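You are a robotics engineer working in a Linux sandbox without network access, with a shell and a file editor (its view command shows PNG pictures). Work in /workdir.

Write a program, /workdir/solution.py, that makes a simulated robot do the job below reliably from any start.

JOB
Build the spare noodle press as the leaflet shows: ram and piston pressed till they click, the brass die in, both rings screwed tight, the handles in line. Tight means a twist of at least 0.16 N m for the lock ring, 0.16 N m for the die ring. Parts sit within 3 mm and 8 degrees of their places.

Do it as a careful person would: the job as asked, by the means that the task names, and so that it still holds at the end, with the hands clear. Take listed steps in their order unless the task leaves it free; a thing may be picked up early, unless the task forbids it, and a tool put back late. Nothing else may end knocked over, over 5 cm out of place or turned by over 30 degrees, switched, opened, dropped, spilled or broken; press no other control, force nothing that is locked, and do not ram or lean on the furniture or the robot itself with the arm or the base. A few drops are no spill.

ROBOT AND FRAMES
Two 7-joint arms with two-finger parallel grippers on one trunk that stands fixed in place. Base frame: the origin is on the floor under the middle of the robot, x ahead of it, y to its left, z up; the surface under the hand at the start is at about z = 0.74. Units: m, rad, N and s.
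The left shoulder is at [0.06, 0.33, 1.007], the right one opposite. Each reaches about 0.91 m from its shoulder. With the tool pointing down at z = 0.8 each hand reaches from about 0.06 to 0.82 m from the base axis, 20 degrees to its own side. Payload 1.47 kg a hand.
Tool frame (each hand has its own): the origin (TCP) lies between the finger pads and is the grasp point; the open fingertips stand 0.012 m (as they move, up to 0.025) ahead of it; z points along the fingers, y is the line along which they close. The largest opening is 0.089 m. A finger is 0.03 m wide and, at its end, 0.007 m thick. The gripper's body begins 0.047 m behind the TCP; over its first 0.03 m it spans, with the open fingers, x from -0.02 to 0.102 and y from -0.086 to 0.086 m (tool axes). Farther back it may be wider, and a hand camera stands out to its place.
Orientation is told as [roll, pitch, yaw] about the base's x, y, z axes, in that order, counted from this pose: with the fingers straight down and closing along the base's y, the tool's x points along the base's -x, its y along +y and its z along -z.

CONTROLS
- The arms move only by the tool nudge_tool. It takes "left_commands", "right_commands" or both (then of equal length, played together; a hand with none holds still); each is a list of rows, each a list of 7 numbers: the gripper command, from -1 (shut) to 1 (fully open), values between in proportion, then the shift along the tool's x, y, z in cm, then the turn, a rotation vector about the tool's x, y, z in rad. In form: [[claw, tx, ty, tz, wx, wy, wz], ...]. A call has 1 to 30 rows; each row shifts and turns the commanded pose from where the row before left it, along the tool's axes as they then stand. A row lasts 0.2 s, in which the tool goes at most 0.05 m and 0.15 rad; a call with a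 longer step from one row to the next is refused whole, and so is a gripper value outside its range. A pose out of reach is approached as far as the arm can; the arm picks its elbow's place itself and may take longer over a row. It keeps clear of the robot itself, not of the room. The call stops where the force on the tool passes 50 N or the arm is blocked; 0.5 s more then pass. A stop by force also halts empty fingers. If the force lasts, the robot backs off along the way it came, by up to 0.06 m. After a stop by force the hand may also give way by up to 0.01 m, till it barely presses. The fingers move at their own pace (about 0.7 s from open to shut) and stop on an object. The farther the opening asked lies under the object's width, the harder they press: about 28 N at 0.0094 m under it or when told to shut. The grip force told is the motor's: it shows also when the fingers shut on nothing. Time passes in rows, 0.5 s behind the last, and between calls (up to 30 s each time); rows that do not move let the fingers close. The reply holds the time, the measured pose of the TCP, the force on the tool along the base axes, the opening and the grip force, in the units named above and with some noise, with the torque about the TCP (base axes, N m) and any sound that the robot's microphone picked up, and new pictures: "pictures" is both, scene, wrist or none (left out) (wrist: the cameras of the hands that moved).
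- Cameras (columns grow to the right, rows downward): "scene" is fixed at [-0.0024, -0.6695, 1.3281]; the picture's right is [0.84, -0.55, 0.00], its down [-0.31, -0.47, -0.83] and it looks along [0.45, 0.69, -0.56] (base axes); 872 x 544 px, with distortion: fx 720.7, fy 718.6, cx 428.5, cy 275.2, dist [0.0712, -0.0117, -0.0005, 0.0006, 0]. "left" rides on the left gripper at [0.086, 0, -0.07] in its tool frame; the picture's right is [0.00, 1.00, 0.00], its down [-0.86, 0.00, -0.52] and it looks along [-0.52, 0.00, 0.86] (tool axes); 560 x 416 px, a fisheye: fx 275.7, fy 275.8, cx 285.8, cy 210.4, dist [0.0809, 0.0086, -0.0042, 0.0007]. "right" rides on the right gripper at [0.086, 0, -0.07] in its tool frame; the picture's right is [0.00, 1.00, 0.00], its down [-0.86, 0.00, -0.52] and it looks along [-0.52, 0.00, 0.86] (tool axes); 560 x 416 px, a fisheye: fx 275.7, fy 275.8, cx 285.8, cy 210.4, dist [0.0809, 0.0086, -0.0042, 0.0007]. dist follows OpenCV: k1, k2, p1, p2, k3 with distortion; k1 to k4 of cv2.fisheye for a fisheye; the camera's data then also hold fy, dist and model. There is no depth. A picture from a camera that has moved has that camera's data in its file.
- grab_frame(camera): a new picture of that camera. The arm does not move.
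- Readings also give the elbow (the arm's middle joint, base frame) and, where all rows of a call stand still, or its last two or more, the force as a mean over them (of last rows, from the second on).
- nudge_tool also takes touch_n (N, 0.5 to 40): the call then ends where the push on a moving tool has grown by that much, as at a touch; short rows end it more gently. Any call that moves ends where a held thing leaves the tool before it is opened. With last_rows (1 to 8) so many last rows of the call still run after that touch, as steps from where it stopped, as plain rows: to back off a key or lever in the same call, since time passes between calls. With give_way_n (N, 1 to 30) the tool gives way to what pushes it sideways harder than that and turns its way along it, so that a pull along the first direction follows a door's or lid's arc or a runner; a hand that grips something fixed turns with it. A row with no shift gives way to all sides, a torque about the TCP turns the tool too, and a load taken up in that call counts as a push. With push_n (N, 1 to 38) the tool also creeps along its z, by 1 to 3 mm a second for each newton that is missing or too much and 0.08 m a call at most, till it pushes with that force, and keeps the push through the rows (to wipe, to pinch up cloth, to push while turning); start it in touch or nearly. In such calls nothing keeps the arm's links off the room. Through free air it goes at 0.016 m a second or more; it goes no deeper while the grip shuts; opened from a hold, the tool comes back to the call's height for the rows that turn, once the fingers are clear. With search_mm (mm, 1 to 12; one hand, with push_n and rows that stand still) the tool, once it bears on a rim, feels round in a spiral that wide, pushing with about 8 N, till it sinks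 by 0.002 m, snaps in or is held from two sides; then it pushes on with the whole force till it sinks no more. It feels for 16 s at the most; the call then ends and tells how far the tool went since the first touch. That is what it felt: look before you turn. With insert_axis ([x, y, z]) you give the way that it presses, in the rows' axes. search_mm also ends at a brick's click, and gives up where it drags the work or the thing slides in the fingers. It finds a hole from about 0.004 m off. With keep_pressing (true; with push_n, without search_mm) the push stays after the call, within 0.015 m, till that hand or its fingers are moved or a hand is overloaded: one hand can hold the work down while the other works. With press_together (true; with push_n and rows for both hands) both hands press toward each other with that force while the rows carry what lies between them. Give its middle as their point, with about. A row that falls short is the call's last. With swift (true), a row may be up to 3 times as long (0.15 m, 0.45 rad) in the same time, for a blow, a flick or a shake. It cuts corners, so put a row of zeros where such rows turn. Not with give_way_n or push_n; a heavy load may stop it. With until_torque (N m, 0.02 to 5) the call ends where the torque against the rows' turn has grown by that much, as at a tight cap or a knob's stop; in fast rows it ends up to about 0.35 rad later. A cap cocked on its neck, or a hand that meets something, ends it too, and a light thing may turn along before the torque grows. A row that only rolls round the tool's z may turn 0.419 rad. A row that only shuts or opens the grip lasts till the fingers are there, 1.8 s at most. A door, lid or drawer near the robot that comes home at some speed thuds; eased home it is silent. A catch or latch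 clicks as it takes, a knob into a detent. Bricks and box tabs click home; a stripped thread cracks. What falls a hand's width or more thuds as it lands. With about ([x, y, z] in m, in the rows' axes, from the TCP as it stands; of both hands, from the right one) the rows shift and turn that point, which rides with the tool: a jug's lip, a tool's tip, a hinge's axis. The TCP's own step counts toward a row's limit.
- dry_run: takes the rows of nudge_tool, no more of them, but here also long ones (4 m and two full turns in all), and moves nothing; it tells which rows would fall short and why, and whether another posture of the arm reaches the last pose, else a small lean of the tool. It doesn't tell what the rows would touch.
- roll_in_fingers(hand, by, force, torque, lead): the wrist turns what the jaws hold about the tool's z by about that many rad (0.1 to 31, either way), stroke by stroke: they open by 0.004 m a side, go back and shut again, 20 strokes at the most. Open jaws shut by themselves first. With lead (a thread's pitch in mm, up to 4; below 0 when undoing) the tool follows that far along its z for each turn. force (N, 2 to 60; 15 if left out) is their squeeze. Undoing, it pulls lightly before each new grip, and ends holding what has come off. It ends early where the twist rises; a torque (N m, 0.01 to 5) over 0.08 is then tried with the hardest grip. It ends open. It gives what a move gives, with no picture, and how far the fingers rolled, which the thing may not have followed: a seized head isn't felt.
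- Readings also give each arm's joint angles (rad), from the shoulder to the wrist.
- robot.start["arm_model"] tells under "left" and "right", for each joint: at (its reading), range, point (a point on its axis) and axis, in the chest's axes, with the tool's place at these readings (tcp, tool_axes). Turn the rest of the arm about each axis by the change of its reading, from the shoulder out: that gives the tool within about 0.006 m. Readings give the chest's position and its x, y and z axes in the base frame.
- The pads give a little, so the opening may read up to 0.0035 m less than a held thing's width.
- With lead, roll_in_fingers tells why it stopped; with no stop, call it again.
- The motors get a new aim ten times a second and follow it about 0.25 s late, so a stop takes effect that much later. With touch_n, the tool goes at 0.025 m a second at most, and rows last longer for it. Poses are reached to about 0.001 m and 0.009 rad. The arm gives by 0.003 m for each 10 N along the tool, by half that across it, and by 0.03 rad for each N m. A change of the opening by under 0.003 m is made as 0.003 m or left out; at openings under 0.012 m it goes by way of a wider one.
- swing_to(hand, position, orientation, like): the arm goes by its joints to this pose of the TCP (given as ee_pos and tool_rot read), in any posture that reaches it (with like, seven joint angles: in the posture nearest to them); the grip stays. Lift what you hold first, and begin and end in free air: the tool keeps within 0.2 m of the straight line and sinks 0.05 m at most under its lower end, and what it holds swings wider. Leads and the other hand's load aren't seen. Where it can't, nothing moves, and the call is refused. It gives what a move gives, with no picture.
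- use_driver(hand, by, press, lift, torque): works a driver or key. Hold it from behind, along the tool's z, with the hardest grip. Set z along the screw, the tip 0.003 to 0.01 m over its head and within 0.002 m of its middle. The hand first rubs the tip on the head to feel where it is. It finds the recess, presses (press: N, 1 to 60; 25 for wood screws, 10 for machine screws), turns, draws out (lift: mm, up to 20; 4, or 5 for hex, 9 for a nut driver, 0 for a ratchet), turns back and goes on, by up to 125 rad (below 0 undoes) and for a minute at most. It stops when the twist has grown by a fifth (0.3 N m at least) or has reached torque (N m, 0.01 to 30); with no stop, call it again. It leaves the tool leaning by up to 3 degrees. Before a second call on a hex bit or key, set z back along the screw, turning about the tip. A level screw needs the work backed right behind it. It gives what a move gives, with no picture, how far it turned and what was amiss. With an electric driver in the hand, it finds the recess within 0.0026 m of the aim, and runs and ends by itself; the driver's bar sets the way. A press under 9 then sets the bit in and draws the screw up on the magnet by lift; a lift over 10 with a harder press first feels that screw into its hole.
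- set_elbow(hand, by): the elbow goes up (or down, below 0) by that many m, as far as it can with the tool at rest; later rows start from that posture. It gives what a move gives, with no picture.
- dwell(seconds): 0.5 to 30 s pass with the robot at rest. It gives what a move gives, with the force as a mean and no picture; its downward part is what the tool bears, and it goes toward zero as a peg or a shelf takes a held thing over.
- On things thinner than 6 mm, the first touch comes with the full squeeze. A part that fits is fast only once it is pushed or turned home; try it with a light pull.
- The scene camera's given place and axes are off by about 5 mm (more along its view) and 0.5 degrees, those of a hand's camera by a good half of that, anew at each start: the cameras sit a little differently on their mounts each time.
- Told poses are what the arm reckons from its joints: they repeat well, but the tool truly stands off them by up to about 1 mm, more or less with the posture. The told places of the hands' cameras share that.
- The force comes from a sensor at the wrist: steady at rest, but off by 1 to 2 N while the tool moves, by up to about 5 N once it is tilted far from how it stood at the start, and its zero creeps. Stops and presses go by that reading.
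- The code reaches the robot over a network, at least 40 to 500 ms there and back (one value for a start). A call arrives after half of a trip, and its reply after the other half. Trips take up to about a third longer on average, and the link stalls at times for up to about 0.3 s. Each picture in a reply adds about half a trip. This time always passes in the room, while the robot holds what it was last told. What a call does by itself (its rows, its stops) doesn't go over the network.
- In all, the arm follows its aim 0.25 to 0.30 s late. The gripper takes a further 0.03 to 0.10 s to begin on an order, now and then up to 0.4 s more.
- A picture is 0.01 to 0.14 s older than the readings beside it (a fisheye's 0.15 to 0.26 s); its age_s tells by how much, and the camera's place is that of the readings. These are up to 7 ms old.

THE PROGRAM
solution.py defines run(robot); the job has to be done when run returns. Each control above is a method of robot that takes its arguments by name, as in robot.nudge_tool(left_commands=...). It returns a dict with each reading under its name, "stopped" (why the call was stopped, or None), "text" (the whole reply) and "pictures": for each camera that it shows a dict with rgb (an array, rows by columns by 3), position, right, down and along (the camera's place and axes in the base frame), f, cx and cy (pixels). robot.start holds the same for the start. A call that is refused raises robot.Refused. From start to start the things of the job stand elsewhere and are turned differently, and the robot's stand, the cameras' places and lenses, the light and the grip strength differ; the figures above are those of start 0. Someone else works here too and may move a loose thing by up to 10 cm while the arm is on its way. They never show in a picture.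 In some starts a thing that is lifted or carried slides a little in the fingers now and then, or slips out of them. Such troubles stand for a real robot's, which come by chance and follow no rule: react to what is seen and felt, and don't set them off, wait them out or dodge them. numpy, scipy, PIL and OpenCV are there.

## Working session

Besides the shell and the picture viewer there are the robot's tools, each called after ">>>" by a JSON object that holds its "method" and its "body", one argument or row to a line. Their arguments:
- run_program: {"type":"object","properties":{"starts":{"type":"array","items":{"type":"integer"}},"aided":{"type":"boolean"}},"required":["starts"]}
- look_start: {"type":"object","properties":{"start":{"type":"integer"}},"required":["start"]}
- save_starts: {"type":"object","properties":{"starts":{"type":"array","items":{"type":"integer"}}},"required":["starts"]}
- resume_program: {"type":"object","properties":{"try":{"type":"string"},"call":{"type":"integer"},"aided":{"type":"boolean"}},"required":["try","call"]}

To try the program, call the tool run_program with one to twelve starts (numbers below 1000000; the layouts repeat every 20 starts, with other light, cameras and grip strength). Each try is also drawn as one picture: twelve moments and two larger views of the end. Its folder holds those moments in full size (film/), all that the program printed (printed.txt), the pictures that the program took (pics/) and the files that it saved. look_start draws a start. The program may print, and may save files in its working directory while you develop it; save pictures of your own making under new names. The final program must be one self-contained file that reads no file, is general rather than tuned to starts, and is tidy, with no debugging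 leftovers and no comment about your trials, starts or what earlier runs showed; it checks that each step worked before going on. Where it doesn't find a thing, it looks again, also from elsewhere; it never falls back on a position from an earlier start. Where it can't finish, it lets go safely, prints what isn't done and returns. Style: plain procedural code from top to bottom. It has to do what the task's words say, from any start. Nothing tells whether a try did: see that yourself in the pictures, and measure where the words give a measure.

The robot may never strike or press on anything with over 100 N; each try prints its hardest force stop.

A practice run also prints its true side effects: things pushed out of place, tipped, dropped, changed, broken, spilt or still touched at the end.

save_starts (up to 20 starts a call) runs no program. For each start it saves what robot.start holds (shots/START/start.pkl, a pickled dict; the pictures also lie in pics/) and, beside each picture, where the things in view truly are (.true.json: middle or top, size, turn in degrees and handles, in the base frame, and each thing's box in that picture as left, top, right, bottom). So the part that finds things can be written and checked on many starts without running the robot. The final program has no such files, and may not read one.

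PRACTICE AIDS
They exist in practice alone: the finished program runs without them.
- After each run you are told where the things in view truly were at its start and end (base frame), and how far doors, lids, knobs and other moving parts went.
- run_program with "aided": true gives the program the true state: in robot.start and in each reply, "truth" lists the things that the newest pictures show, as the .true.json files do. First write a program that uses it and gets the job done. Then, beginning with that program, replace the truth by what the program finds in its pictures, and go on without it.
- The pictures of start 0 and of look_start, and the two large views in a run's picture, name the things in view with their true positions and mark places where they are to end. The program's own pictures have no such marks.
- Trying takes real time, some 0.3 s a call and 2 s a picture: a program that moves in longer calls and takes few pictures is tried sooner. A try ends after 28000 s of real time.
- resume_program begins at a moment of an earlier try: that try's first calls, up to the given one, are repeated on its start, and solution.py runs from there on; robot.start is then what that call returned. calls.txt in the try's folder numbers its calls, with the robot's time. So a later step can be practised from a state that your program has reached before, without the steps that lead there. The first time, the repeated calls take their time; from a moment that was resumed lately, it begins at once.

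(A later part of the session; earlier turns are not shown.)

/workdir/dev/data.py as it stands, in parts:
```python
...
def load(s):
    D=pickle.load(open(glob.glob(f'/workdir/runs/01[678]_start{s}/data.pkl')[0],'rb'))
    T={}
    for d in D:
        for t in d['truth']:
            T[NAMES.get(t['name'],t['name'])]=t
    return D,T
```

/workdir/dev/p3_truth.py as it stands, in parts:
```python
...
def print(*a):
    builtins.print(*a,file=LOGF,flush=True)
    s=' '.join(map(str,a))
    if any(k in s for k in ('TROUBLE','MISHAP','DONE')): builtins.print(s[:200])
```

```bash
cd /workdir/dev && cat p3_truth.py p4_job.py
```

```text
import pickle
NAMES={'pale wooden handle':'pale','dark wooden handle':'dark','pipe barrel':'barrel','ribbed sleeve':'sleeve','brass noodle die':'die','wooden ram':'ram','piston head':'piston','lock ring':'lock','die ring':'cap','slotted ribbon die':'slot','leaflet':'leaflet'}
np.set_printoptions(precision=4,suppress=True,linewidth=200)
LOG=[]
def look(w, hand, tag=''):
    play(w, hand, [w.aim[hand]], pictures='wrist')
    T={NAMES.get(t['name'],t['name']):t for t in w.reply['truth']}
    LOG.append(dict(tag=tag,hand=hand,pos=measured(w,hand)[0],R=measured(w,hand)[1],pic=w.reply['pictures'][hand],truth=T,gap=w.reply[hand+'_finger_gap'],held=dict(w.held),time=w.reply['time']))
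    return T
def tpose(n,t):
    c=np.array(t['centre']); R=spin(UP*np.radians(t['yaw']))
    if t['tilt']>60 and t['tilt']<120: R=R@spin([np.pi/2,0,0])
    return c-R[:,2]*PARTS[n]['height']/2,R
def survey(w):
    T={}
    for hand,s in SIDE.items():
        rise(w,hand,max(0,1.04-w.aim[hand][0][2]))
    park(w,'right')
    for hand,s in SIDE.items():
        for x,y,z,a in [(0.58,0.0,1.04,180),(0.58,0.24,1.04,200),(0.36,0.24,1.04,200),(0.36,0.0,1.04,180)]:
            travel(w,hand,[x,s*y,z],tool_rot(s*np.radians(a+20))); T.update(look(w,hand,'survey'))
        park(w,hand)
    rows=[]
    for n,t in T.items():
        if n in PARTS:
            if n not in w.built: w.parts[n]=tpose(n,t)
        elif n=='leaflet':
            a=np.radians(t['yaw']); u=level(a); v=level(a+np.pi/2)
            for i in np.linspace(-.2,.2,21):
                for j in np.linspace(-.0865,.0865,10):
                    p=np.array(t['centre'])+i*u+j*v; rows.append([p[0],p[1],min(1.005,TABLE+1.73*(j+.1065)),0.012])
        elif 'size' in t and 'centre' in t: rows.append([*t['centre'][:2],t['foot_top_z'][1],t['size'][0]/2])
    w.scenery=np.array(rows).reshape(-1,4)
    print('survey',list(T))
    return T
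def find_part(w,hand,name):
    T=look(w,hand,'find '+name)
    if name not in T: return None
    p=tpose(name,T[name])
    if apart(p[0],w.parts[name][0])>0.004: print('TROUBLE moved',name,w.parts[name][0],p[0],T[name]['yaw'],'tcp',measured(w,hand)[0])
    return p
def in_tool(w,hand,pose):
    pos,rot=measured(w,hand); return rot.T@(pose[0]-pos),rot.T@pose[1]
def measure_both(w,hand,name,tag='both'):
    T=look(w,hand,tag+' '+name)
    if name not in T: print('TROUBLE not seen',name,w.reply[hand+'_finger_gap']); raise Mishap('lost')
    t=T[name]; pos,rot=measured(w,hand); old=w.held[name][1]
    c=rot.T@(np.array(t['centre'])-pos); d=c-old[0]-old[1][:,2]*PARTS[name]['height']/2
    tilt=np.degrees(np.arccos(min(1,(rot@old[1][:,2])[2])))
    if np.linalg.norm(d)>0.0018 or abs(t['tilt']-tilt)>1.5: print('TROUBLE slid',tag,name,d*1000,t['tilt'],round(tilt),t['centre'],w.reply[hand+'_finger_gap'])
    if np.linalg.norm(d)>0.03: raise Mishap('dropped')
    if tag=='both': w.held[name]=(hand,(old[0]+d,old[1]))
    last=w.built[-1] if w.built else None
    if last and tag=='both':
        if last not in T: print('target not seen'); return
        c=np.array(T[last]['centre'])
        if apart(c,w.parts['pale'][0])>0.004: print('TROUBLE press moved',w.parts['pale'][0],c)
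        for n in w.built: w.parts[n]=(at_height(c,w.parts[n][0][2]),w.parts[n][1])
def state(w,tag):
    r=w.robot.grab_frame(camera='scene'); A=w.parts['pale'][0]
    print('     ',tag,' '.join('%s %s/%.0f/%d'%(NAMES.get(t['name'],t['name']),[round(1000*v) for v in t['centre']],t['yaw'],t['tilt']) for t in r['truth'] if apart(t.get('centre',[9,9]),A)<0.04))
def show(w,h,tag=''):
    r=w.reply; print('  ',tag,'t',r['time'],h[0],r[h+'_ee_pos'],'F',r[h+'_contact_force'],'T',r[h+'_torque'],'gap',r[h+'_finger_gap'],r[h+'_grasp_force'],'q7',r[h+'_joint angles'][6],(r['stopped'] or '')[:70],' | '.join(l for l in r['text'].split('\n') if not l.startswith(('time','left_','right_','chest','left joints','right joints','stopped in row')))[:250])
import builtins, warnings
warnings.simplefilter('ignore')
LOGF=open('log.txt','w')
def print(*a):
    builtins.print(*a,file=LOGF,flush=True)
    s=' '.join(map(str,a))
    if any(k in s for k in ('TROUBLE','MISHAP','DONE')): builtins.print(s[:200])

# ---------------------------------------------------------------- picking up

def pose_merit(hand, pos, rot, spheres, obstacles):
    """Rates a hand pose by its room, the arm's stretch and the wrist's twist."""
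    reach = max(stretch(hand, pos, rot), stretch(hand, pos + 0.12 * UP, rot))
    lean = np.arccos(np.clip(-rot[2, 2], -1, 1))
    room = clearance(spheres, [(pos, rot)], obstacles)
    return (min(room, 0.025) + 4 * min(room - 0.004, 0) - 0.02 * reach - 0.1 * max(0, reach - 0.66)
            - 5 * max(0, reach - 0.705) - 0.03 * lean - 0.01 * max(0, abs(wrist_twist(hand, pos, rot)) - 2.0))


def grasp_pose(name, pose, rot):
    """Where the TCP goes to take this part with the tool turned so."""
    foot, axis = pose[0], pose[1][:, 2]
    if abs(axis[2]) < 0.7:
        pads = foot + 0.028 * axis
        return pads - (TABLE + 0.028 + 0.02 * abs(rot[2, 1]) + 0.01 * abs(rot[2, 0]) - pads[2]) / -rot[2, 2] * rot[:, 2]
    pads = (foot[2] + PARTS[name]['grip'] - 0.018) * UP + at_height(foot, 0)
    return pads - 0.018 * rot[:, 2] + 0.012 * abs(rot[2, 0]) * UP


def plan_grasp(w, name):
    """Chooses the hand, the tool's turn and the opening for a part."""
    pose = w.parts[name]
    leans = [(0, 0), (0.2, 0), (-0.2, 0), (0.35, 0), (-0.35, 0)]
    if name in HANDLES:
        sides = bearing(pose[1][:, 0]) + np.array([0, np.pi])
    elif abs(pose[1][2, 2]) < 0.7:
        sides = [bearing(-pose[1][:, 2])]
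        leans += [(p, r) for p in (0, .2, -.2, .35, -.35, -.55) for r in (.2, -.2, .35, -.35, .5, -.5)]
    else:
        sides = np.radians(np.arange(0, 360, 15))
    opening = min(FULL_OPENING, PARTS[name]['width'] + 0.022)
    spheres, obstacles = hand_spheres(opening), posts(w, without=[name])
    options = []
    for hand in SIDE:
        for side in sides:
            for lean in leans:
                rot = tool_rot(side, *lean)
                options.append((pose_merit(hand, grasp_pose(name, pose, rot), rot, spheres, obstacles), hand, rot))
    merit, hand, rot = max(options, key=lambda option: option[0])
    print('plan', name, hand, 'merit %.3f room %.3f stretch %.3f twist %.2f lean %.2f' % (merit, clearance(spheres, [(grasp_pose(name, pose, rot), rot)], obstacles), stretch(hand, grasp_pose(name, pose, rot), rot), wrist_twist(hand, pose[0], rot), np.arccos(np.clip(-rot[2, 2], -1, 1))))  # DBG
    return hand, rot, opening


def pick_up(w, name):
    """Takes a part off the table and returns the hand that holds it."""
    for _ in range(4):
        hand, rot, opening = plan_grasp(w, name)
        park(w, OTHER[hand])
        travel(w, hand, grasp_pose(name, w.parts[name], rot) + 0.09 * UP, rot, opening)
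        before, seen = w.parts[name], find_part(w, hand, name)
        if seen is None:
            raise Mishap(f'the {name} is not where it was')
        w.parts[name] = seen
        if apart(seen[0], before[0]) < 0.008:
            break
    pos = grasp_pose(name, seen, rot)
    move(w, hand, pos + 0.05 * UP, rot)
    if move(w, hand, pos, step=0.005, touch_n=6):
        show(w, hand, 'TROUBLE descent')
        raise Mishap(f'the fingers met something over the {name}')
    again = find_part(w, hand, name)
    if again is None or apart(again[0], seen[0]) > 0.004:
        raise Mishap('moved')
    gap = set_fingers(w, hand, 0)
    show(w, hand, 'shut')
    if abs(gap - PARTS[name]['width']) > 0.004:
        raise Mishap(f'the fingers missed the {name}')
    w.held[name] = (hand, in_tool(w, hand, seen))
    measure_both(w, hand, name, 'gripped')
    rise(w, hand, 0.07, step=0.015)
    measure_both(w, hand, name, 'lifted')
    return hand


def holding_pose(w, name, foot, side):
    """The tool pose, with the camera at this bearing, that holds the part upright with its foot here."""
    hand, (offset, turn) = w.held[name]
    rot = upright(tool_rot(side) @ turn[:, 2]) @ tool_rot(side)
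    return foot - rot @ offset, rot


def hand_over(w, giver, name):
    """Turns a part that was lying upright and lets the other hand take it from above."""
    taker, s = OTHER[giver], SIDE[giver]
    travel(w, giver, [0.42, 0.15 * s, 0.97], tool_rot(-1.57 * s))
    offset, turn = w.held[name][1]
    rot = np.array([[0, s, 0], [0, 0, -s], [-1, 0, 0]], float)
    rot = upright(rot @ turn[:, 2]) @ rot
    foot = np.array([0.42, 0.0, 0.92])
    swing(w, giver, foot - rot @ offset, rot, like=np.array([0.1, 0.27, 0.13, 2.36, 1.76, 1.43, 0.5]))
    show(w, giver, 'presented'); print(w.reply[giver + '_joint angles'])
    pos = foot + (PARTS[name]['grip'] + 0.006) * UP
    travel(w, taker, pos + 0.06 * UP, tool_rot(np.pi), 0.06)
    look(w, taker, 'handover ' + name)
    move(w, taker, pos, step=0.01)
    gap = set_fingers(w, taker, 0)
    show(w, taker, 'taken')
    set_fingers(w, giver, 0.06)
    move(w, giver, w.aim[giver][0] - 0.1 * rot[:, 2])
    del w.held[name]
    if abs(gap - PARTS[name]['width']) < 0.004:
        w.held[name] = (taker, in_tool(w, taker, (foot, np.eye(3))))
    swing(w, giver, [0.36, 0.3 * s, 1.0], tool_rot(-1.57 * s), like=np.array([0, 0, 0, 2, 0, 1.2, -1.5]))
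    if name not in w.held:
        raise Mishap('the hand-over failed')
    measure_both(w, taker, name, 'taken')
    park(w, giver)
    return taker




# ---------------------------------------------------------------- the place to build

def holder_pose(centre, direction):
    rot = tool_rot(direction, pitch=-0.44)
    return at_height(centre + 0.112 * level(direction), TABLE + 0.032), rot


def plan_holder(centre, direction, obstacles):
    """The best hand and end to hold the handles by: merit, hand, bearing of that end."""
    options = []
    for hand in SIDE:
        for end in (direction, direction + np.pi):
            pos, rot = holder_pose(centre, end)
            own_side = np.cos(end - bearing(shoulder(hand) - centre))
            merit = clearance(hand_spheres(0.07), [(pos, rot), (pos - 0.08 * rot[:, 2], rot)], obstacles)
            options.append((min(merit, 0.02) - 0.05 * max(0, 0.6 - own_side) + 0.002 * own_side, hand, end))
    return max(options)


def site_merit(centre, direction, obstacles, fixed):
    pose = (centre, spin(direction * UP))
    body = part_spheres('pale', pose)
    room = clearance(body - [*centre, 0], [(centre, np.eye(3))], obstacles)
    sweep = clearance(np.array([[0, 0, 0.15, 0.0], [0, 0, 0.22, 0.0]]) + [0, 0, 0, 0.11], [(centre, np.eye(3))], fixed)
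    reach = max(apart(centre, shoulder(hand)) for hand in SIDE)
    return min(room, 0.025), sweep, reach, plan_holder(centre, direction, fixed)[0]


def choose_site(w):
    """Moves the pale handle to where both arms can work on it, unless it lies well already."""
    pose = w.parts['pale']
    obstacles = posts(w, without=['pale'])
    room, sweep, reach, hold = site_merit(pose[0], bearing(pose[1][:, 0]), obstacles, w.scenery)
    print('site', room, sweep, reach, hold)
    if sweep > 0.01 and reach < 0.6 and hold > 0.012:
        return
    options = []
    for x in np.arange(0.36, 0.52, 0.02):
        for y in np.arange(-0.12, 0.121, 0.02):
            for direction in np.radians(np.arange(0, 180, 15)):
                centre = np.array([x, y, TABLE])
                if x - 0.13 * abs(np.cos(direction)) < 0.33:
                    continue
                room, sweep, reach, hold = site_merit(centre, direction, obstacles, w.scenery)
                fingers = clearance(hand_spheres(0.085), [(centre + 0.025 * UP, tool_rot(direction))], obstacles)
                options.append((room + min(fingers, 0.015) + min(sweep, 0.02) + hold - 0.03 * reach - max(0, reach - 0.58), centre, direction))
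    merit, centre, direction = max(options, key=lambda option: option[0])
    print('new site', merit, centre, direction)
    hand = pick_up(w, 'pale')
    side = min((direction, direction + np.pi), key=lambda side: abs(wrist_twist(hand, centre, tool_rot(side))))
    pos, rot = holding_pose(w, 'pale', centre, side)
    travel(w, hand, pos + 0.05 * UP, rot)
    measure_both(w, hand, 'pale')
    move(w, hand, pos - 0.006 * UP, step=0.004, touch_n=3)
    show(w, hand, 'set down')
    set_fingers(w, hand, FULL_OPENING)
    del w.held['pale']
    w.parts['pale'] = (centre, spin(direction * UP))
    rise(w, hand, 0.09)
    w.parts['pale'] = find_part(w, hand, 'pale')


# ---------------------------------------------------------------- putting parts on

def foot_height(w, name):
    hand, (offset, _) = w.held[name]
    pos, rot = measured(w, hand)
    return (pos + rot @ offset)[2] - TABLE


def lower(w, name, goal, force=3):
    hand = w.held[name][0]
    for _ in range(4):
        before = foot_height(w, name)
        stopped = move(w, hand, w.aim[hand][0] + (goal - before) * UP, step=0.004, touch_n=force)
        show(w, hand, 'lower %s foot %.4f' % (name, foot_height(w, name)))
        if not stopped or before - foot_height(w, name) < 0.0015:
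            break
    return foot_height(w, name)


def put_on(w, name):
    hand = w.held[name][0]
    part = PARTS[name]
    centre, turn = w.parts['pale']
    if name == 'dark':
        sides = bearing(turn[:, 0]) + np.array([0, np.pi])
    else:
        sides = np.radians(np.arange(0, 360, 15))
    spheres, obstacles = hand_spheres(part['width'] + 0.015), posts(w, without=w.built)
    now = camera_side(w.aim[hand][1])
    side = max(sides, key=lambda side: pose_merit(hand, *holding_pose(w, name, centre + part['home'] * UP, side), spheres, obstacles) - 0.001 * abs(wrap(side - now)))
    aside = 0.07 * level(side + np.pi / 2) if name == 'dark' else -0.025 * level(side)
    travel(w, hand, *holding_pose(w, name, centre + (part['meets'] + 0.03) * UP + aside, side))
    measure_both(w, hand, name)
    centre = w.parts['pale'][0]
    move(w, hand, *holding_pose(w, name, centre + (part['meets'] + 0.012) * UP, side), step=0.02)
    settle(w, hand)
    measure_both(w, hand, name, 'over')
    goal = {'dark': 0.052, 'lock': part['home'] + 0.004}.get(name, part['home'] - 0.003)
    foot = lower(w, name, goal)
    if name in ('ram', 'piston'):
        for _ in range(2):
            play(w, hand, [w.aim[hand]] * 8, push_n=20)
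            show(w, hand, 'press foot %.4f' % foot_height(w, name))
            if 'heard' in w.reply['text']:
                break
        move(w, hand, w.aim[hand][0] + 0.004 * UP, step=0.002)
        show(w, hand, 'eased')
    set_fingers(w, hand, min(FULL_OPENING, part['width'] + 0.02))
    show(w, hand, 'released')
    del w.held[name]
    w.built.append(name)
    w.parts[name] = (centre + part['home'] * UP, turn)
    move(w, hand, at_height(w.aim[hand][0], 0.93))
    T = look(w, hand, 'after ' + name)
    print('   after', [(n, T[n]['centre'], T[n]['tilt']) for n in w.built if n in T])
    if name in T and abs(T[name]['centre'][2] - TABLE - part['home'] - part['height'] / 2) > 0.008:
        raise Mishap('not home')


def screw(w, name, torque):
    centre, turn = w.parts['pale']
    _, holder, end = plan_holder(centre, bearing(turn[:, 0]), posts(w, without=w.built))
    hand = OTHER[holder]
    park(w, hand)
    pos, rot = holder_pose(centre, end)
    travel(w, holder, pos - 0.09 * rot[:, 2], rot, 0.07)
    look(w, holder, 'hold')
    move(w, holder, pos, step=0.005, touch_n=6)
    show(w, holder, 'holder')
    set_fingers(w, holder, 0)
    show(w, holder, 'holding')
    part = PARTS[name]
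    pos = centre + (part['home'] + 0.006 + {'lock': 0.024, 'cap': 0.028}[name]) * UP
    outward = bearing(centre - shoulder(hand))
    travel(w, hand, at_height(pos, 0.94), tool_rot(outward + 1.5), part['width'] + 0.014)
    T = look(w, hand, 'screw ' + name)
    pos[:2] = T[name]['centre'][:2]
    move(w, hand, pos, step=0.005, touch_n=6)
    for _ in range(3):
        w.reply = w.robot.roll_in_fingers(hand=hand, by=20, force=20, torque=torque, lead=3)
        show(w, hand, 'rolled'); show(w, holder, 'holder')
        if 'tight' in w.reply['text'] or 'twist' in w.reply['text']:
            break
    w.aim[hand] = measured(w, hand)
    w.claw[hand] = 2 * w.reply[hand + '_finger_gap'] / FULL_OPENING - 1
    move(w, hand, at_height(w.aim[hand][0], 0.94))
    T = look(w, hand, 'screwed ' + name)
    print('   after', [(n, T[n]['centre'], T[n]['yaw'], T[n]['tilt']) for n in w.built if n in T])
    park(w, hand)
    set_fingers(w, holder, 0.06)
    move(w, holder, w.aim[holder][0] - 0.09 * rot[:, 2], step=0.02)
    look(w, holder, 'unheld')


def run(robot):
    w = SimpleNamespace(robot=robot, reply=robot.start, aim={}, claw={}, parts={}, held={}, built=[],
                        scenery=np.zeros((0, 4)))
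    for hand in SIDE:
        w.aim[hand], w.claw[hand] = measured(w, hand), 1.0
    name = 'pale'
    try:
        survey(w)
        for name in PARTS:
            for attempt in range(5):
                try:
                    if name == 'pale':
                        choose_site(w)
                        w.built.append('pale')
                    else:
                        lying = abs(w.parts[name][1][2, 2]) < 0.7
                        hand = pick_up(w, name)
                        if lying:
                            hand_over(w, hand, name)
                        put_on(w, name)
                    break
                except Mishap as m:
                    held = name in w.held
                    hand = w.held[name][0] if held else min(SIDE, key=lambda h: w.aim[h][0][2])
                    print('TROUBLE', name, m, w.reply['time'], hand, measured(w, hand)[0], 'held' if held else '', (w.reply['stopped'] or '')[:80], w.reply[hand + '_grasp_force'])
                    if held and w.reply[hand + '_finger_gap'] > 0.02 and 'left the' not in (w.reply['stopped'] or ''):
                        show(w, hand, 'TROUBLE still held?')
                    w.held.clear()
                    if name in w.built:
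                        w.built.remove(name)
                    for hand in SIDE:
                        if w.aim[hand][1][2, 2] > -0.7:
                            swing(w, hand, [0.36, 0.3 * SIDE[hand], 1.0], tool_rot(-1.57 * SIDE[hand]), like=[0, 0, 0, 2, 0, 1.2, -1.5])
                        set_fingers(w, hand, max(0.05, w.reply[hand + '_finger_gap']))
                        rise(w, hand, max(0, 0.95 - w.aim[hand][0][2]))
                    T = survey(w)
                    print('TROUBLE   now', [(n, T[n]['centre'], T[n]['tilt']) if n in T else None for n in [name]])
                    if name not in T or 10 < T[name]['tilt'] < 80 or (T[name]['tilt'] > 100 and name not in ('sleeve', 'lock', 'dark')):
                        raise
            else:
                raise Mishap('too many')
        for hand in SIDE:
            park(w, hand)
        print('DONE')
    except Mishap as m:
        print('MISHAP', m)
        for hand in SIDE:
            rise(w, hand, max(0, 1.0 - w.aim[hand][0][2]))
            print('MISHAP sees', [(n, t['centre'], t['tilt']) for n, t in look(w, hand, 'mishap').items() if n == name])
    finally:
        pickle.dump(LOG, open('data.pkl', 'wb'))
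```

```bash
cd /workdir/dev && cat data.py t_cal.py t4.py vw.py; ls /workdir /workdir/runs 2>/dev/null | head -80
```

```text
import pickle,glob,numpy as np
NAMES={'pale wooden handle':'pale','dark wooden handle':'dark','pipe barrel':'barrel','ribbed sleeve':'sleeve','brass noodle die':'die','wooden ram':'ram','piston head':'piston','lock ring':'lock','die ring':'cap','slotted ribbon die':'slot','leaflet':'leaflet'}
def load(s):
    D=pickle.load(open(glob.glob(f'/workdir/runs/01[678]_start{s}/data.pkl')[0],'rb'))
    T={}
    for d in D:
        for t in d['truth']:
            T[NAMES.get(t['name'],t['name'])]=t
    return D,T
import sys,time; sys.path.insert(0,'/workdir'); 
from data import *
import cv2
from scipy.spatial.transform import Rotation as Rot
from scipy.optimize import least_squares
np.set_printoptions(precision=2,suppress=True,linewidth=200)
TABLE=0.74
def lens(v,P):  # camera coords -> px
    r=np.hypot(P[...,0],P[...,1])+1e-12; t=np.arctan2(r,P[...,2]); t2=t*t; k=v['dist']
    s=t*(1+t2*(k[0]+t2*(k[1]+t2*(k[2]+t2*k[3]))))/r
    return np.stack([v['f']*P[...,0]*s+v['cx'],v['fy']*P[...,1]*s+v['cy']],-1)
def cam(d,m=np.zeros(6)):
    p=d['pic']; A=np.array([p['right'],p['down'],p['along']]).T
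    return np.array(p['position'])+d['R']@m[:3], d['R']@Rot.from_rotvec(m[3:]).as_matrix()@d['R'].T@A
def top(d,m,x0,y0,n,res):
    X,Y=np.meshgrid(x0+res*np.arange(n),y0+res*np.arange(n)); P=np.dstack([X,Y,X*0+TABLE])
    o,A=cam(d,m); u=lens(d['pic'],(P-o)@A).astype(np.float32)
    im=cv2.remap(d['pic']['rgb'],u[...,0],u[...,1],cv2.INTER_LINEAR).astype(np.float32)
    ok=(u[...,0]>8)&(u[...,0]<552)&(u[...,1]>5)&(u[...,1]<245)
    g=cv2.GaussianBlur(im,(0,0),1.5)
    ok&=(g[...,1]>g[...,0]*0.98)&(g[...,1]>g[...,2]*.95)&(g[...,1]<2*g[...,2])
    L=np.log(im.sum(2)+10); L=cv2.GaussianBlur(L,(0,0),1.0)-cv2.GaussianBlur(L,(0,0),6)
    return np.clip(128+400*L,0,255).astype(np.uint8),cv2.erode(ok.astype(np.uint8),np.ones((21,21)))
def calibrate(V,free_table=False):
    c=V[-1]['pos'][:2]; n=500; res=0.001; x0,y0=c-0.25; m=np.zeros(6)
    for it in range(2):
        I=[top(d,m,x0,y0,n,res) for d in V]; M=[]
        for i in range(len(V)):
            for j in range(i):
                p=cv2.goodFeaturesToTrack(I[i][0],60,0.05,12,mask=I[i][1]&I[j][1],blockSize=9)
                if p is None: continue
                q,st,e=cv2.calcOpticalFlowPyrLK(I[i][0],I[j][0],p,None,winSize=(21,21),maxLevel=2-it)
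                b,st2,e=cv2.calcOpticalFlowPyrLK(I[j][0],I[i][0],q,None,winSize=(21,21),maxLevel=2-it)
                g=(st[:,0]>0)&(np.linalg.norm(b-p,axis=2)[:,0]<0.3)
                if g.sum()<3: continue
                def ray(d,p):
                    o,A=cam(d,m); return (np.c_[x0+res*p[g,0,0],y0+res*p[g,0,1],np.full(g.sum(),TABLE)]-o)@A
                M.append((i,ray(V[i],p),j,ray(V[j],q)))
        def f(x):
            C=[cam(d,x[:6]/1000) for d in V]; out=[]
            z=TABLE+(x[6]/1000 if free_table else 0)
            def hit(k,r):
                o,A=C[k]; r=r@A.T; return o[:2]+r[:,:2]*((z-o[2])/r[:,2:])
            return np.r_[np.concatenate([1000*(hit(i,a)-hit(j,b)).ravel() for i,a,j,b in M]),x*0.05]
        s=least_squares(f,np.r_[m*1000,0],loss='cauchy',f_scale=0.5); m=s.x[:6]/1000
    return s.x,np.median(abs(s.fun)),len(s.fun)//2
if __name__=='__main__':
  for s in range(20,40):
    D,T=load(s)
    for h in (0,12):
        V=D[h:h+12]
        if s==20: print(np.array([1000*d['R'].T@(d['pic']['position']-d['pos']) for d in V]).T)
        t=time.time()
        print(s,h,*calibrate(V,True),'|',calibrate(V)[0][:6],'|',*calibrate(V[:8]),round(time.time()-t,1))
from t_cal import *
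import pickle
CAL=pickle.load(open('cal.pkl','rb'))
def feat(rgb):
    L=np.log(cv2.GaussianBlur(rgb.astype(np.float32),(0,0),0.8)+4)
    return np.dstack([L[...,0]-L[...,1],L[...,2]-L[...,1],L.mean(2)])
def samples(n,t):
    c=np.array(t['centre']); a=np.radians(t['yaw']); u=np.array([np.cos(a),np.sin(a),0]); v=np.array([-u[1],u[0],0]); z=t['foot_top_z'][1]
    th=np.linspace(0,6.28,16,endpoint=False); ring=lambda r,z:np.c_[c[0]+r*np.cos(th),c[1]+r*np.sin(th),th*0+z]
    if n in('pale','dark'): return np.array([[*c[:2],z]+u*x+v*y for x in(-.11,-.08,-.05,.05,.08,.11) for y in(-.006,0,.006)])
    if n=='ram': return np.array([c+v*x for x in np.linspace(-.03,.03,9)])
    if n=='barrel': return np.array([[*c[:2],z] for z in np.linspace(.76,.80,9)])
    return {'piston':ring(.008,z),'die':ring(.013,z),'slot':ring(.014,z),'lock':ring(.022,z),'cap':ring(.019,z),'sleeve':ring(.021,z)}.get(n)
S={}
for s in range(20,40):
    D,T=load(s); tb=[]
    for d in D:
        F=feat(d['pic']['rgb']); o,A=cam(d,CAL[s,d['hand']])
        X,Y=np.meshgrid(np.arange(.36,.6,.005),np.arange(-.5,.25,.005)); u=lens(d['pic'],(np.c_[X.ravel(),Y.ravel(),X.ravel()*0+.74]-o)@A).round().astype(int)
        u=u[(u[:,0]>10)&(u[:,0]<550)&(u[:,1]>0)&(u[:,1]<250)]
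        if len(u)<500: tb.append([np.nan]*3); continue
        G=F[u[:,1],u[:,0]]; ref=np.median(G,0); tb.append(ref)
        S.setdefault('table',[]).append(G[::40]-ref)
        for n,t in T.items():
            P=samples(n,t) if len(n)<7 else None
            if P is None: continue
            if n=='barrel' and np.linalg.norm(P[0,:2]-o[:2])<0.15: continue
            u=lens(d['pic'],(P-o)@A).round().astype(int)
            if ((u[:,0]>30)&(u[:,0]<530)&(u[:,1]>0)&(u[:,1]<250)).all(): S.setdefault(n,[]).append(F[u[:,1],u[:,0]]-ref)
    tb=np.array(tb)

im=np.full((700,1400,3),255,np.uint8)
cols=[(0,120,0),(0,200,255),(0,0,120),(128,128,128),(255,0,255),(0,160,160),(0,120,255),(0,0,0),(0,0,255),(0,255,0),(255,128,0)]
for k,(n,v) in enumerate(S.items()):
    v=np.vstack(v); print(n,len(v),np.median(v,0),np.percentile(v,5,axis=0),np.percentile(v,95,axis=0))
    v=v[np.random.permutation(len(v))[:(6000 if n=='table' else 1200)]]
    for a,b,l in v:
        cv2.circle(im,(int(280+a*260),int(150-b*380)),1,cols[k],-1); cv2.circle(im,(int(980+a*260),int(350-l*250)),1,cols[k],-1)
    cv2.putText(im,n,(5,20+20*k),0,0.6,cols[k],2)
cv2.imwrite('/tmp/m.png',im)
import sys,pickle,cv2,numpy as np,glob
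# vw.py cols run:idx ...
cols=int(sys.argv[1]); ims=[]
for a in sys.argv[2:]:
    r,ix=a.split(':'); D=pickle.load(open(glob.glob(f'/workdir/runs/{r}/data.pkl')[0],'rb'))
    for i in ix.split(','):
        ds=[D[int(i)]] if i.lstrip('-').isdigit() else [d for d in D if d['tag']==i.replace('_',' ')]
        for d in ds:
            im=(255*(d['pic']['rgb'][:,:,::-1]/255.)**0.75).astype(np.uint8).copy(); cv2.putText(im,f"{r} {d['tag']} {d['hand']}",(5,14),0,0.5,(0,255,255),1); ims.append(im)
while len(ims)%cols: ims.append(ims[0]*0)
im=np.vstack([np.hstack(ims[k:k+cols]) for k in range(0,len(ims),cols)])
if cols>3: im=cv2.resize(im,None,fx=3/cols,fy=3/cols,interpolation=cv2.INTER_AREA)
cv2.imwrite('/tmp/m.png',im)
/workdir:
body.py
cam.py
dev
kin.py
lay.py
lay2.py
lib0.py
lib1.py
mont.py
pics
runs
shots
solution.py
start0

/workdir/runs:
002_start1
003_start0
004_start0
005_start0
006_start0
007_start0
008_start0
009_start0
010_start0
011_start0
012_start0
013_start0
014_start0
015_start0
016_start20
016_start23
017_start21
017_start22
017_start24
017_start25
017_start26
017_start27
017_start28
017_start29
017_start30
018_start31
018_start32
018_start33
018_start34
018_start35
018_start36
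018_start37
018_start38
018_start39
019_start40
020_start41
020_start42
020_start43
020_start44
020_start45
020_start46
020_start47
020_start48
020_start49
020_start50
021_start45
021_start46
021_start51
021_start52
021_start53
021_start54
021_start55
021_start56
021_start57
021_start58
021_start59
021_start60
```

```bash
cd /workdir/dev && python vw.py 3 020_start42:0,1,2,3,4,5 && python - <<'E'
import pickle,glob
D=pickle.load(open('/workdir/runs/020_start42/data.pkl','rb'))
print([(i,d['tag'],d['hand'][0]) for i,d in enumerate(D)])
print(D[0]['truth'])
E
cp /tmp/m.png /tmp/a.png; ls /workdir/start0/pics /workdir/shots | head -40
```

```text
[(0, 'survey', 'l'), (1, 'survey', 'l'), (2, 'survey', 'l'), (3, 'survey', 'l'), (4, 'survey', 'r'), (5, 'survey', 'r'), (6, 'survey', 'r'), (7, 'survey', 'r'), (8, 'find ram', 'l'), (9, 'find ram', 'l'), (10, 'gripped ram', 'l'), (11, 'lifted ram', 'l'), (12, 'handover ram', 'r'), (13, 'taken ram', 'r'), (14, 'both ram', 'r'), (15, 'over ram', 'r'), (16, 'after ram', 'r'), (17, 'find piston', 'l'), (18, 'find piston', 'l'), (19, 'gripped piston', 'l'), (20, 'lifted piston', 'l'), (21, 'both piston', 'l'), (22, 'over piston', 'l'), (23, 'after piston', 'l'), (24, 'find barrel', 'r'), (25, 'find barrel', 'r'), (26, 'gripped barrel', 'r'), (27, 'lifted barrel', 'r'), (28, 'both barrel', 'r'), (29, 'over barrel', 'r'), (30, 'after barrel', 'r'), (31, 'find dark', 'l'), (32, 'find dark', 'l'), (33, 'gripped dark', 'l'), (34, 'lifted dark', 'l'), (35, 'both dark', 'l'), (36, 'over dark', 'l'), (37, 'after dark', 'l'), (38, 'find sleeve', 'r'), (39, 'find sleeve', 'r'), (40, 'gripped sleeve', 'r'), (41, 'lifted sleeve', 'r'), (42, 'both sleeve', 'r'), (43, 'over sleeve', 'r'), (44, 'after sleeve', 'r'), (45, 'find lock', 'r'), (46, 'find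 lock', 'r'), (47, 'gripped lock', 'r'), (48, 'lifted lock', 'r'), (49, 'both lock', 'r'), (50, 'over lock', 'r'), (51, 'after lock', 'r'), (52, 'hold', 'l'), (53, 'screw lock', 'r'), (54, 'screwed lock', 'r'), (55, 'unheld', 'l'), (56, 'find die', 'r'), (57, 'find die', 'r'), (58, 'gripped die', 'r'), (59, 'lifted die', 'r'), (60, 'both die', 'r'), (61, 'over die', 'r'), (62, 'after die', 'r'), (63, 'find cap', 'l'), (64, 'find cap', 'l'), (65, 'gripped cap', 'l'), (66, 'lifted cap', 'l'), (67, 'both cap', 'l'), (68, 'over cap', 'l'), (69, 'after cap', 'l'), (70, 'hold', 'l'), (71, 'screw cap', 'r'), (72, 'screwed cap', 'r'), (73, 'unheld', 'l')]
{'pale': {'name': 'pale wooden handle', 'centre': [0.461, 0.082, 0.749], 'size': [0.26, 0.066, 0.018], 'yaw': 166.0, 'tilt': 0, 'foot_top_z': [0.74, 0.758]}, 'barrel': {'name': 'pipe barrel', 'centre': [0.431, -0.102, 0.792], 'size': [0.052, 0.052, 0.104], 'yaw': 18.0, 'tilt': 0, 'foot_top_z': [0.74, 0.844]}, 'dark': {'name': 'dark wooden handle', 'centre': [0.322, 0.317, 0.749], 'size': [0.26, 0.066, 0.018], 'yaw': -111.0, 'tilt': 0, 'foot_top_z': [0.74, 0.758]}, 'sleeve': {'name': 'ribbed sleeve', 'centre': [0.566, -0.104, 0.759], 'size': [0.046, 0.046, 0.038], 'yaw': -82.0, 'tilt': 0, 'foot_top_z': [0.74, 0.778]}, 'die': {'name': 'brass noodle die', 'centre': [0.557, -0.368, 0.747], 'size': [0.038, 0.038, 0.015], 'yaw': 37.0, 'tilt': 0, 'foot_top_z': [0.74, 0.755]}, 'ram': {'name': 'wooden ram', 'centre': [0.51, 0.308, 0.754], 'size': [0.028, 0.028, 0.1], 'yaw': 116.0, 'tilt': 90, 'foot_top_z': [0.74, 0.768]}, 'piston': {'name': 'piston head', 'centre': [0.602, 0.221, 0.748], 'size': [0.03, 0.03, 0.016], 'yaw': 162.0, 'tilt': 0, 'foot_top_z': [0.74, 0.756]}, 'lock': {'name': 'lock ring', 'centre': [0.297, -0.039, 0.748], 'size':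 [0.049, 0.049, 0.016], 'yaw': 151.0, 'tilt': 0, 'foot_top_z': [0.74, 0.756]}, 'cap': {'name': 'die ring', 'centre': [0.624, 0.292, 0.751], 'size': [0.048, 0.048, 0.022], 'yaw': -8.0, 'tilt': 0, 'foot_top_z': [0.74, 0.762]}, 'pink mesh rack': {'name': 'pink mesh rack', 'centre': [0.535, -0.535, 0.75], 'size': [0.18, 0.18, 0.02], 'yaw': -70.0, 'tilt': 0, 'foot_top_z': [0.74, 0.76]}, 'leaflet': {'name': 'leaflet', 'centre': [0.764, -0.014, 0.873], 'size': [0.42, 0.193, 0.265], 'yaw': -93.0, 'tilt': 0, 'foot_top_z': [0.74, 1.005]}, 'bamboo spacer': {'name': 'bamboo spacer', 'centre': [0.28, -0.65, 0.757], 'size': [0.026, 0.026, 0.034], 'yaw': -90.0, 'tilt': 0, 'foot_top_z': [0.74, 0.774]}, 'slot': {'name': 'slotted ribbon die', 'centre': [0.34, -0.27, 0.747], 'size': [0.038, 0.038, 0.015], 'yaw': -60.0, 'tilt': 0, 'foot_top_z': [0.74, 0.755]}, 'tower foot': {'name': 'tower foot', 'centre': [0.43, -0.75, 0.796], 'size': [0.14, 0.14, 0.111], 'yaw': -90.0, 'tilt': 0, 'foot_top_z': [0.74, 0.851]}}
/workdir/shots:
0
1
10
11
12
13
14
15
16
17
18
19
2
3
4
5
6
7
8
9

/workdir/start0/pics:
000_left.json
000_left.png
000_right.json
000_right.png
000_scene.json
000_scene.png
```

View /tmp/a.png

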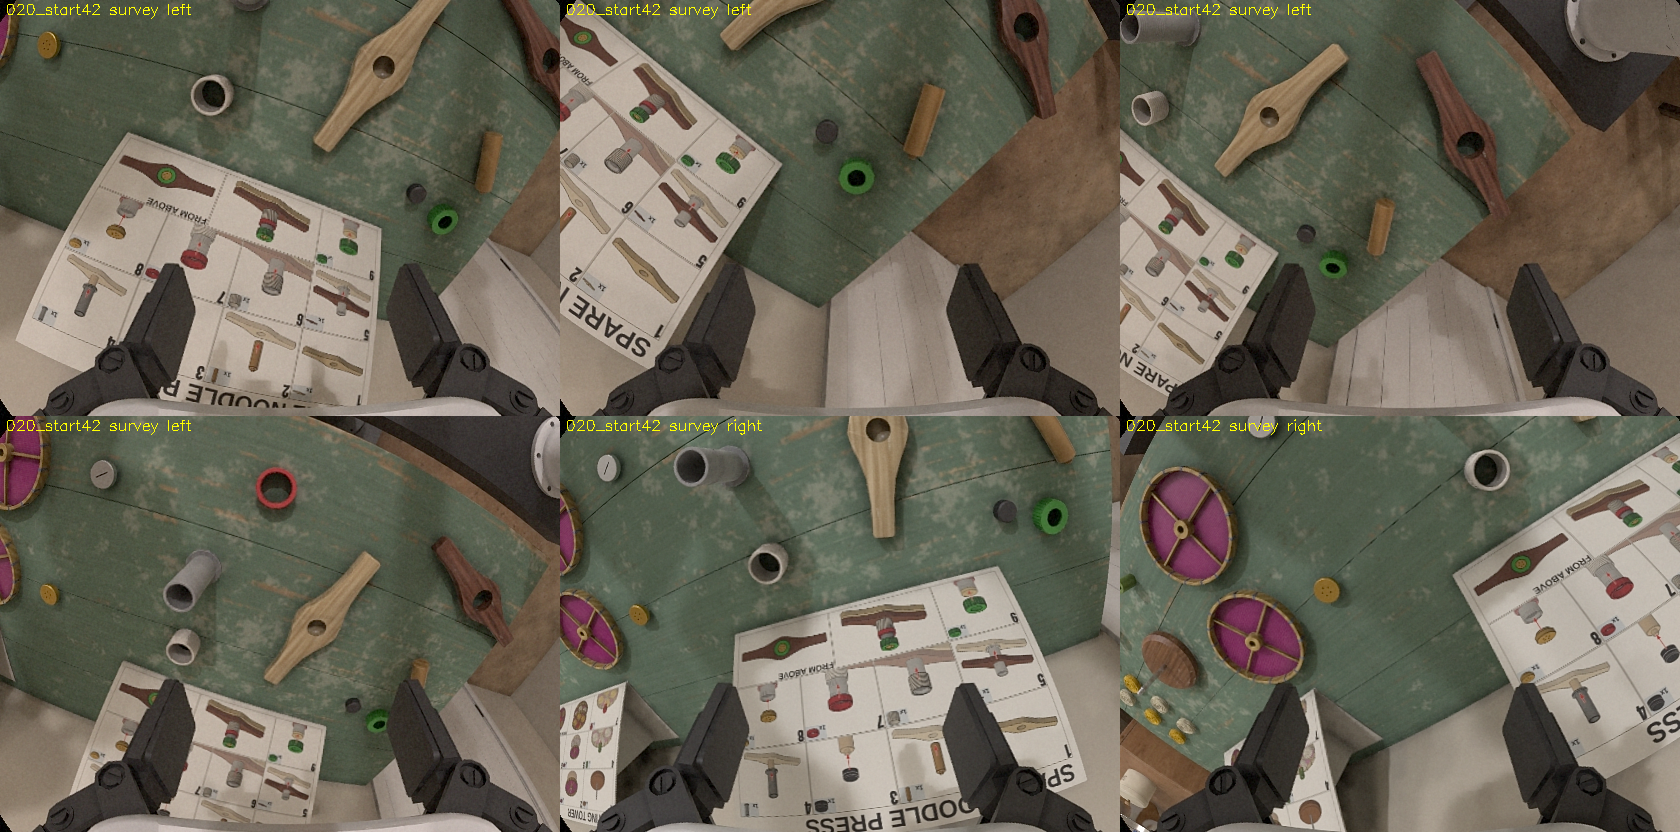

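```bash
cd /workdir/dev && python vw.py 3 020_start42:8,9,11,12,13,14,15,16,17 && cp /tmp/m.png /tmp/a.png && python vw.py 3 020_start42:21,22,23,24,25,28,29,30,31 && cp /tmp/m.png /tmp/b.png
```

```text
(no output)
```

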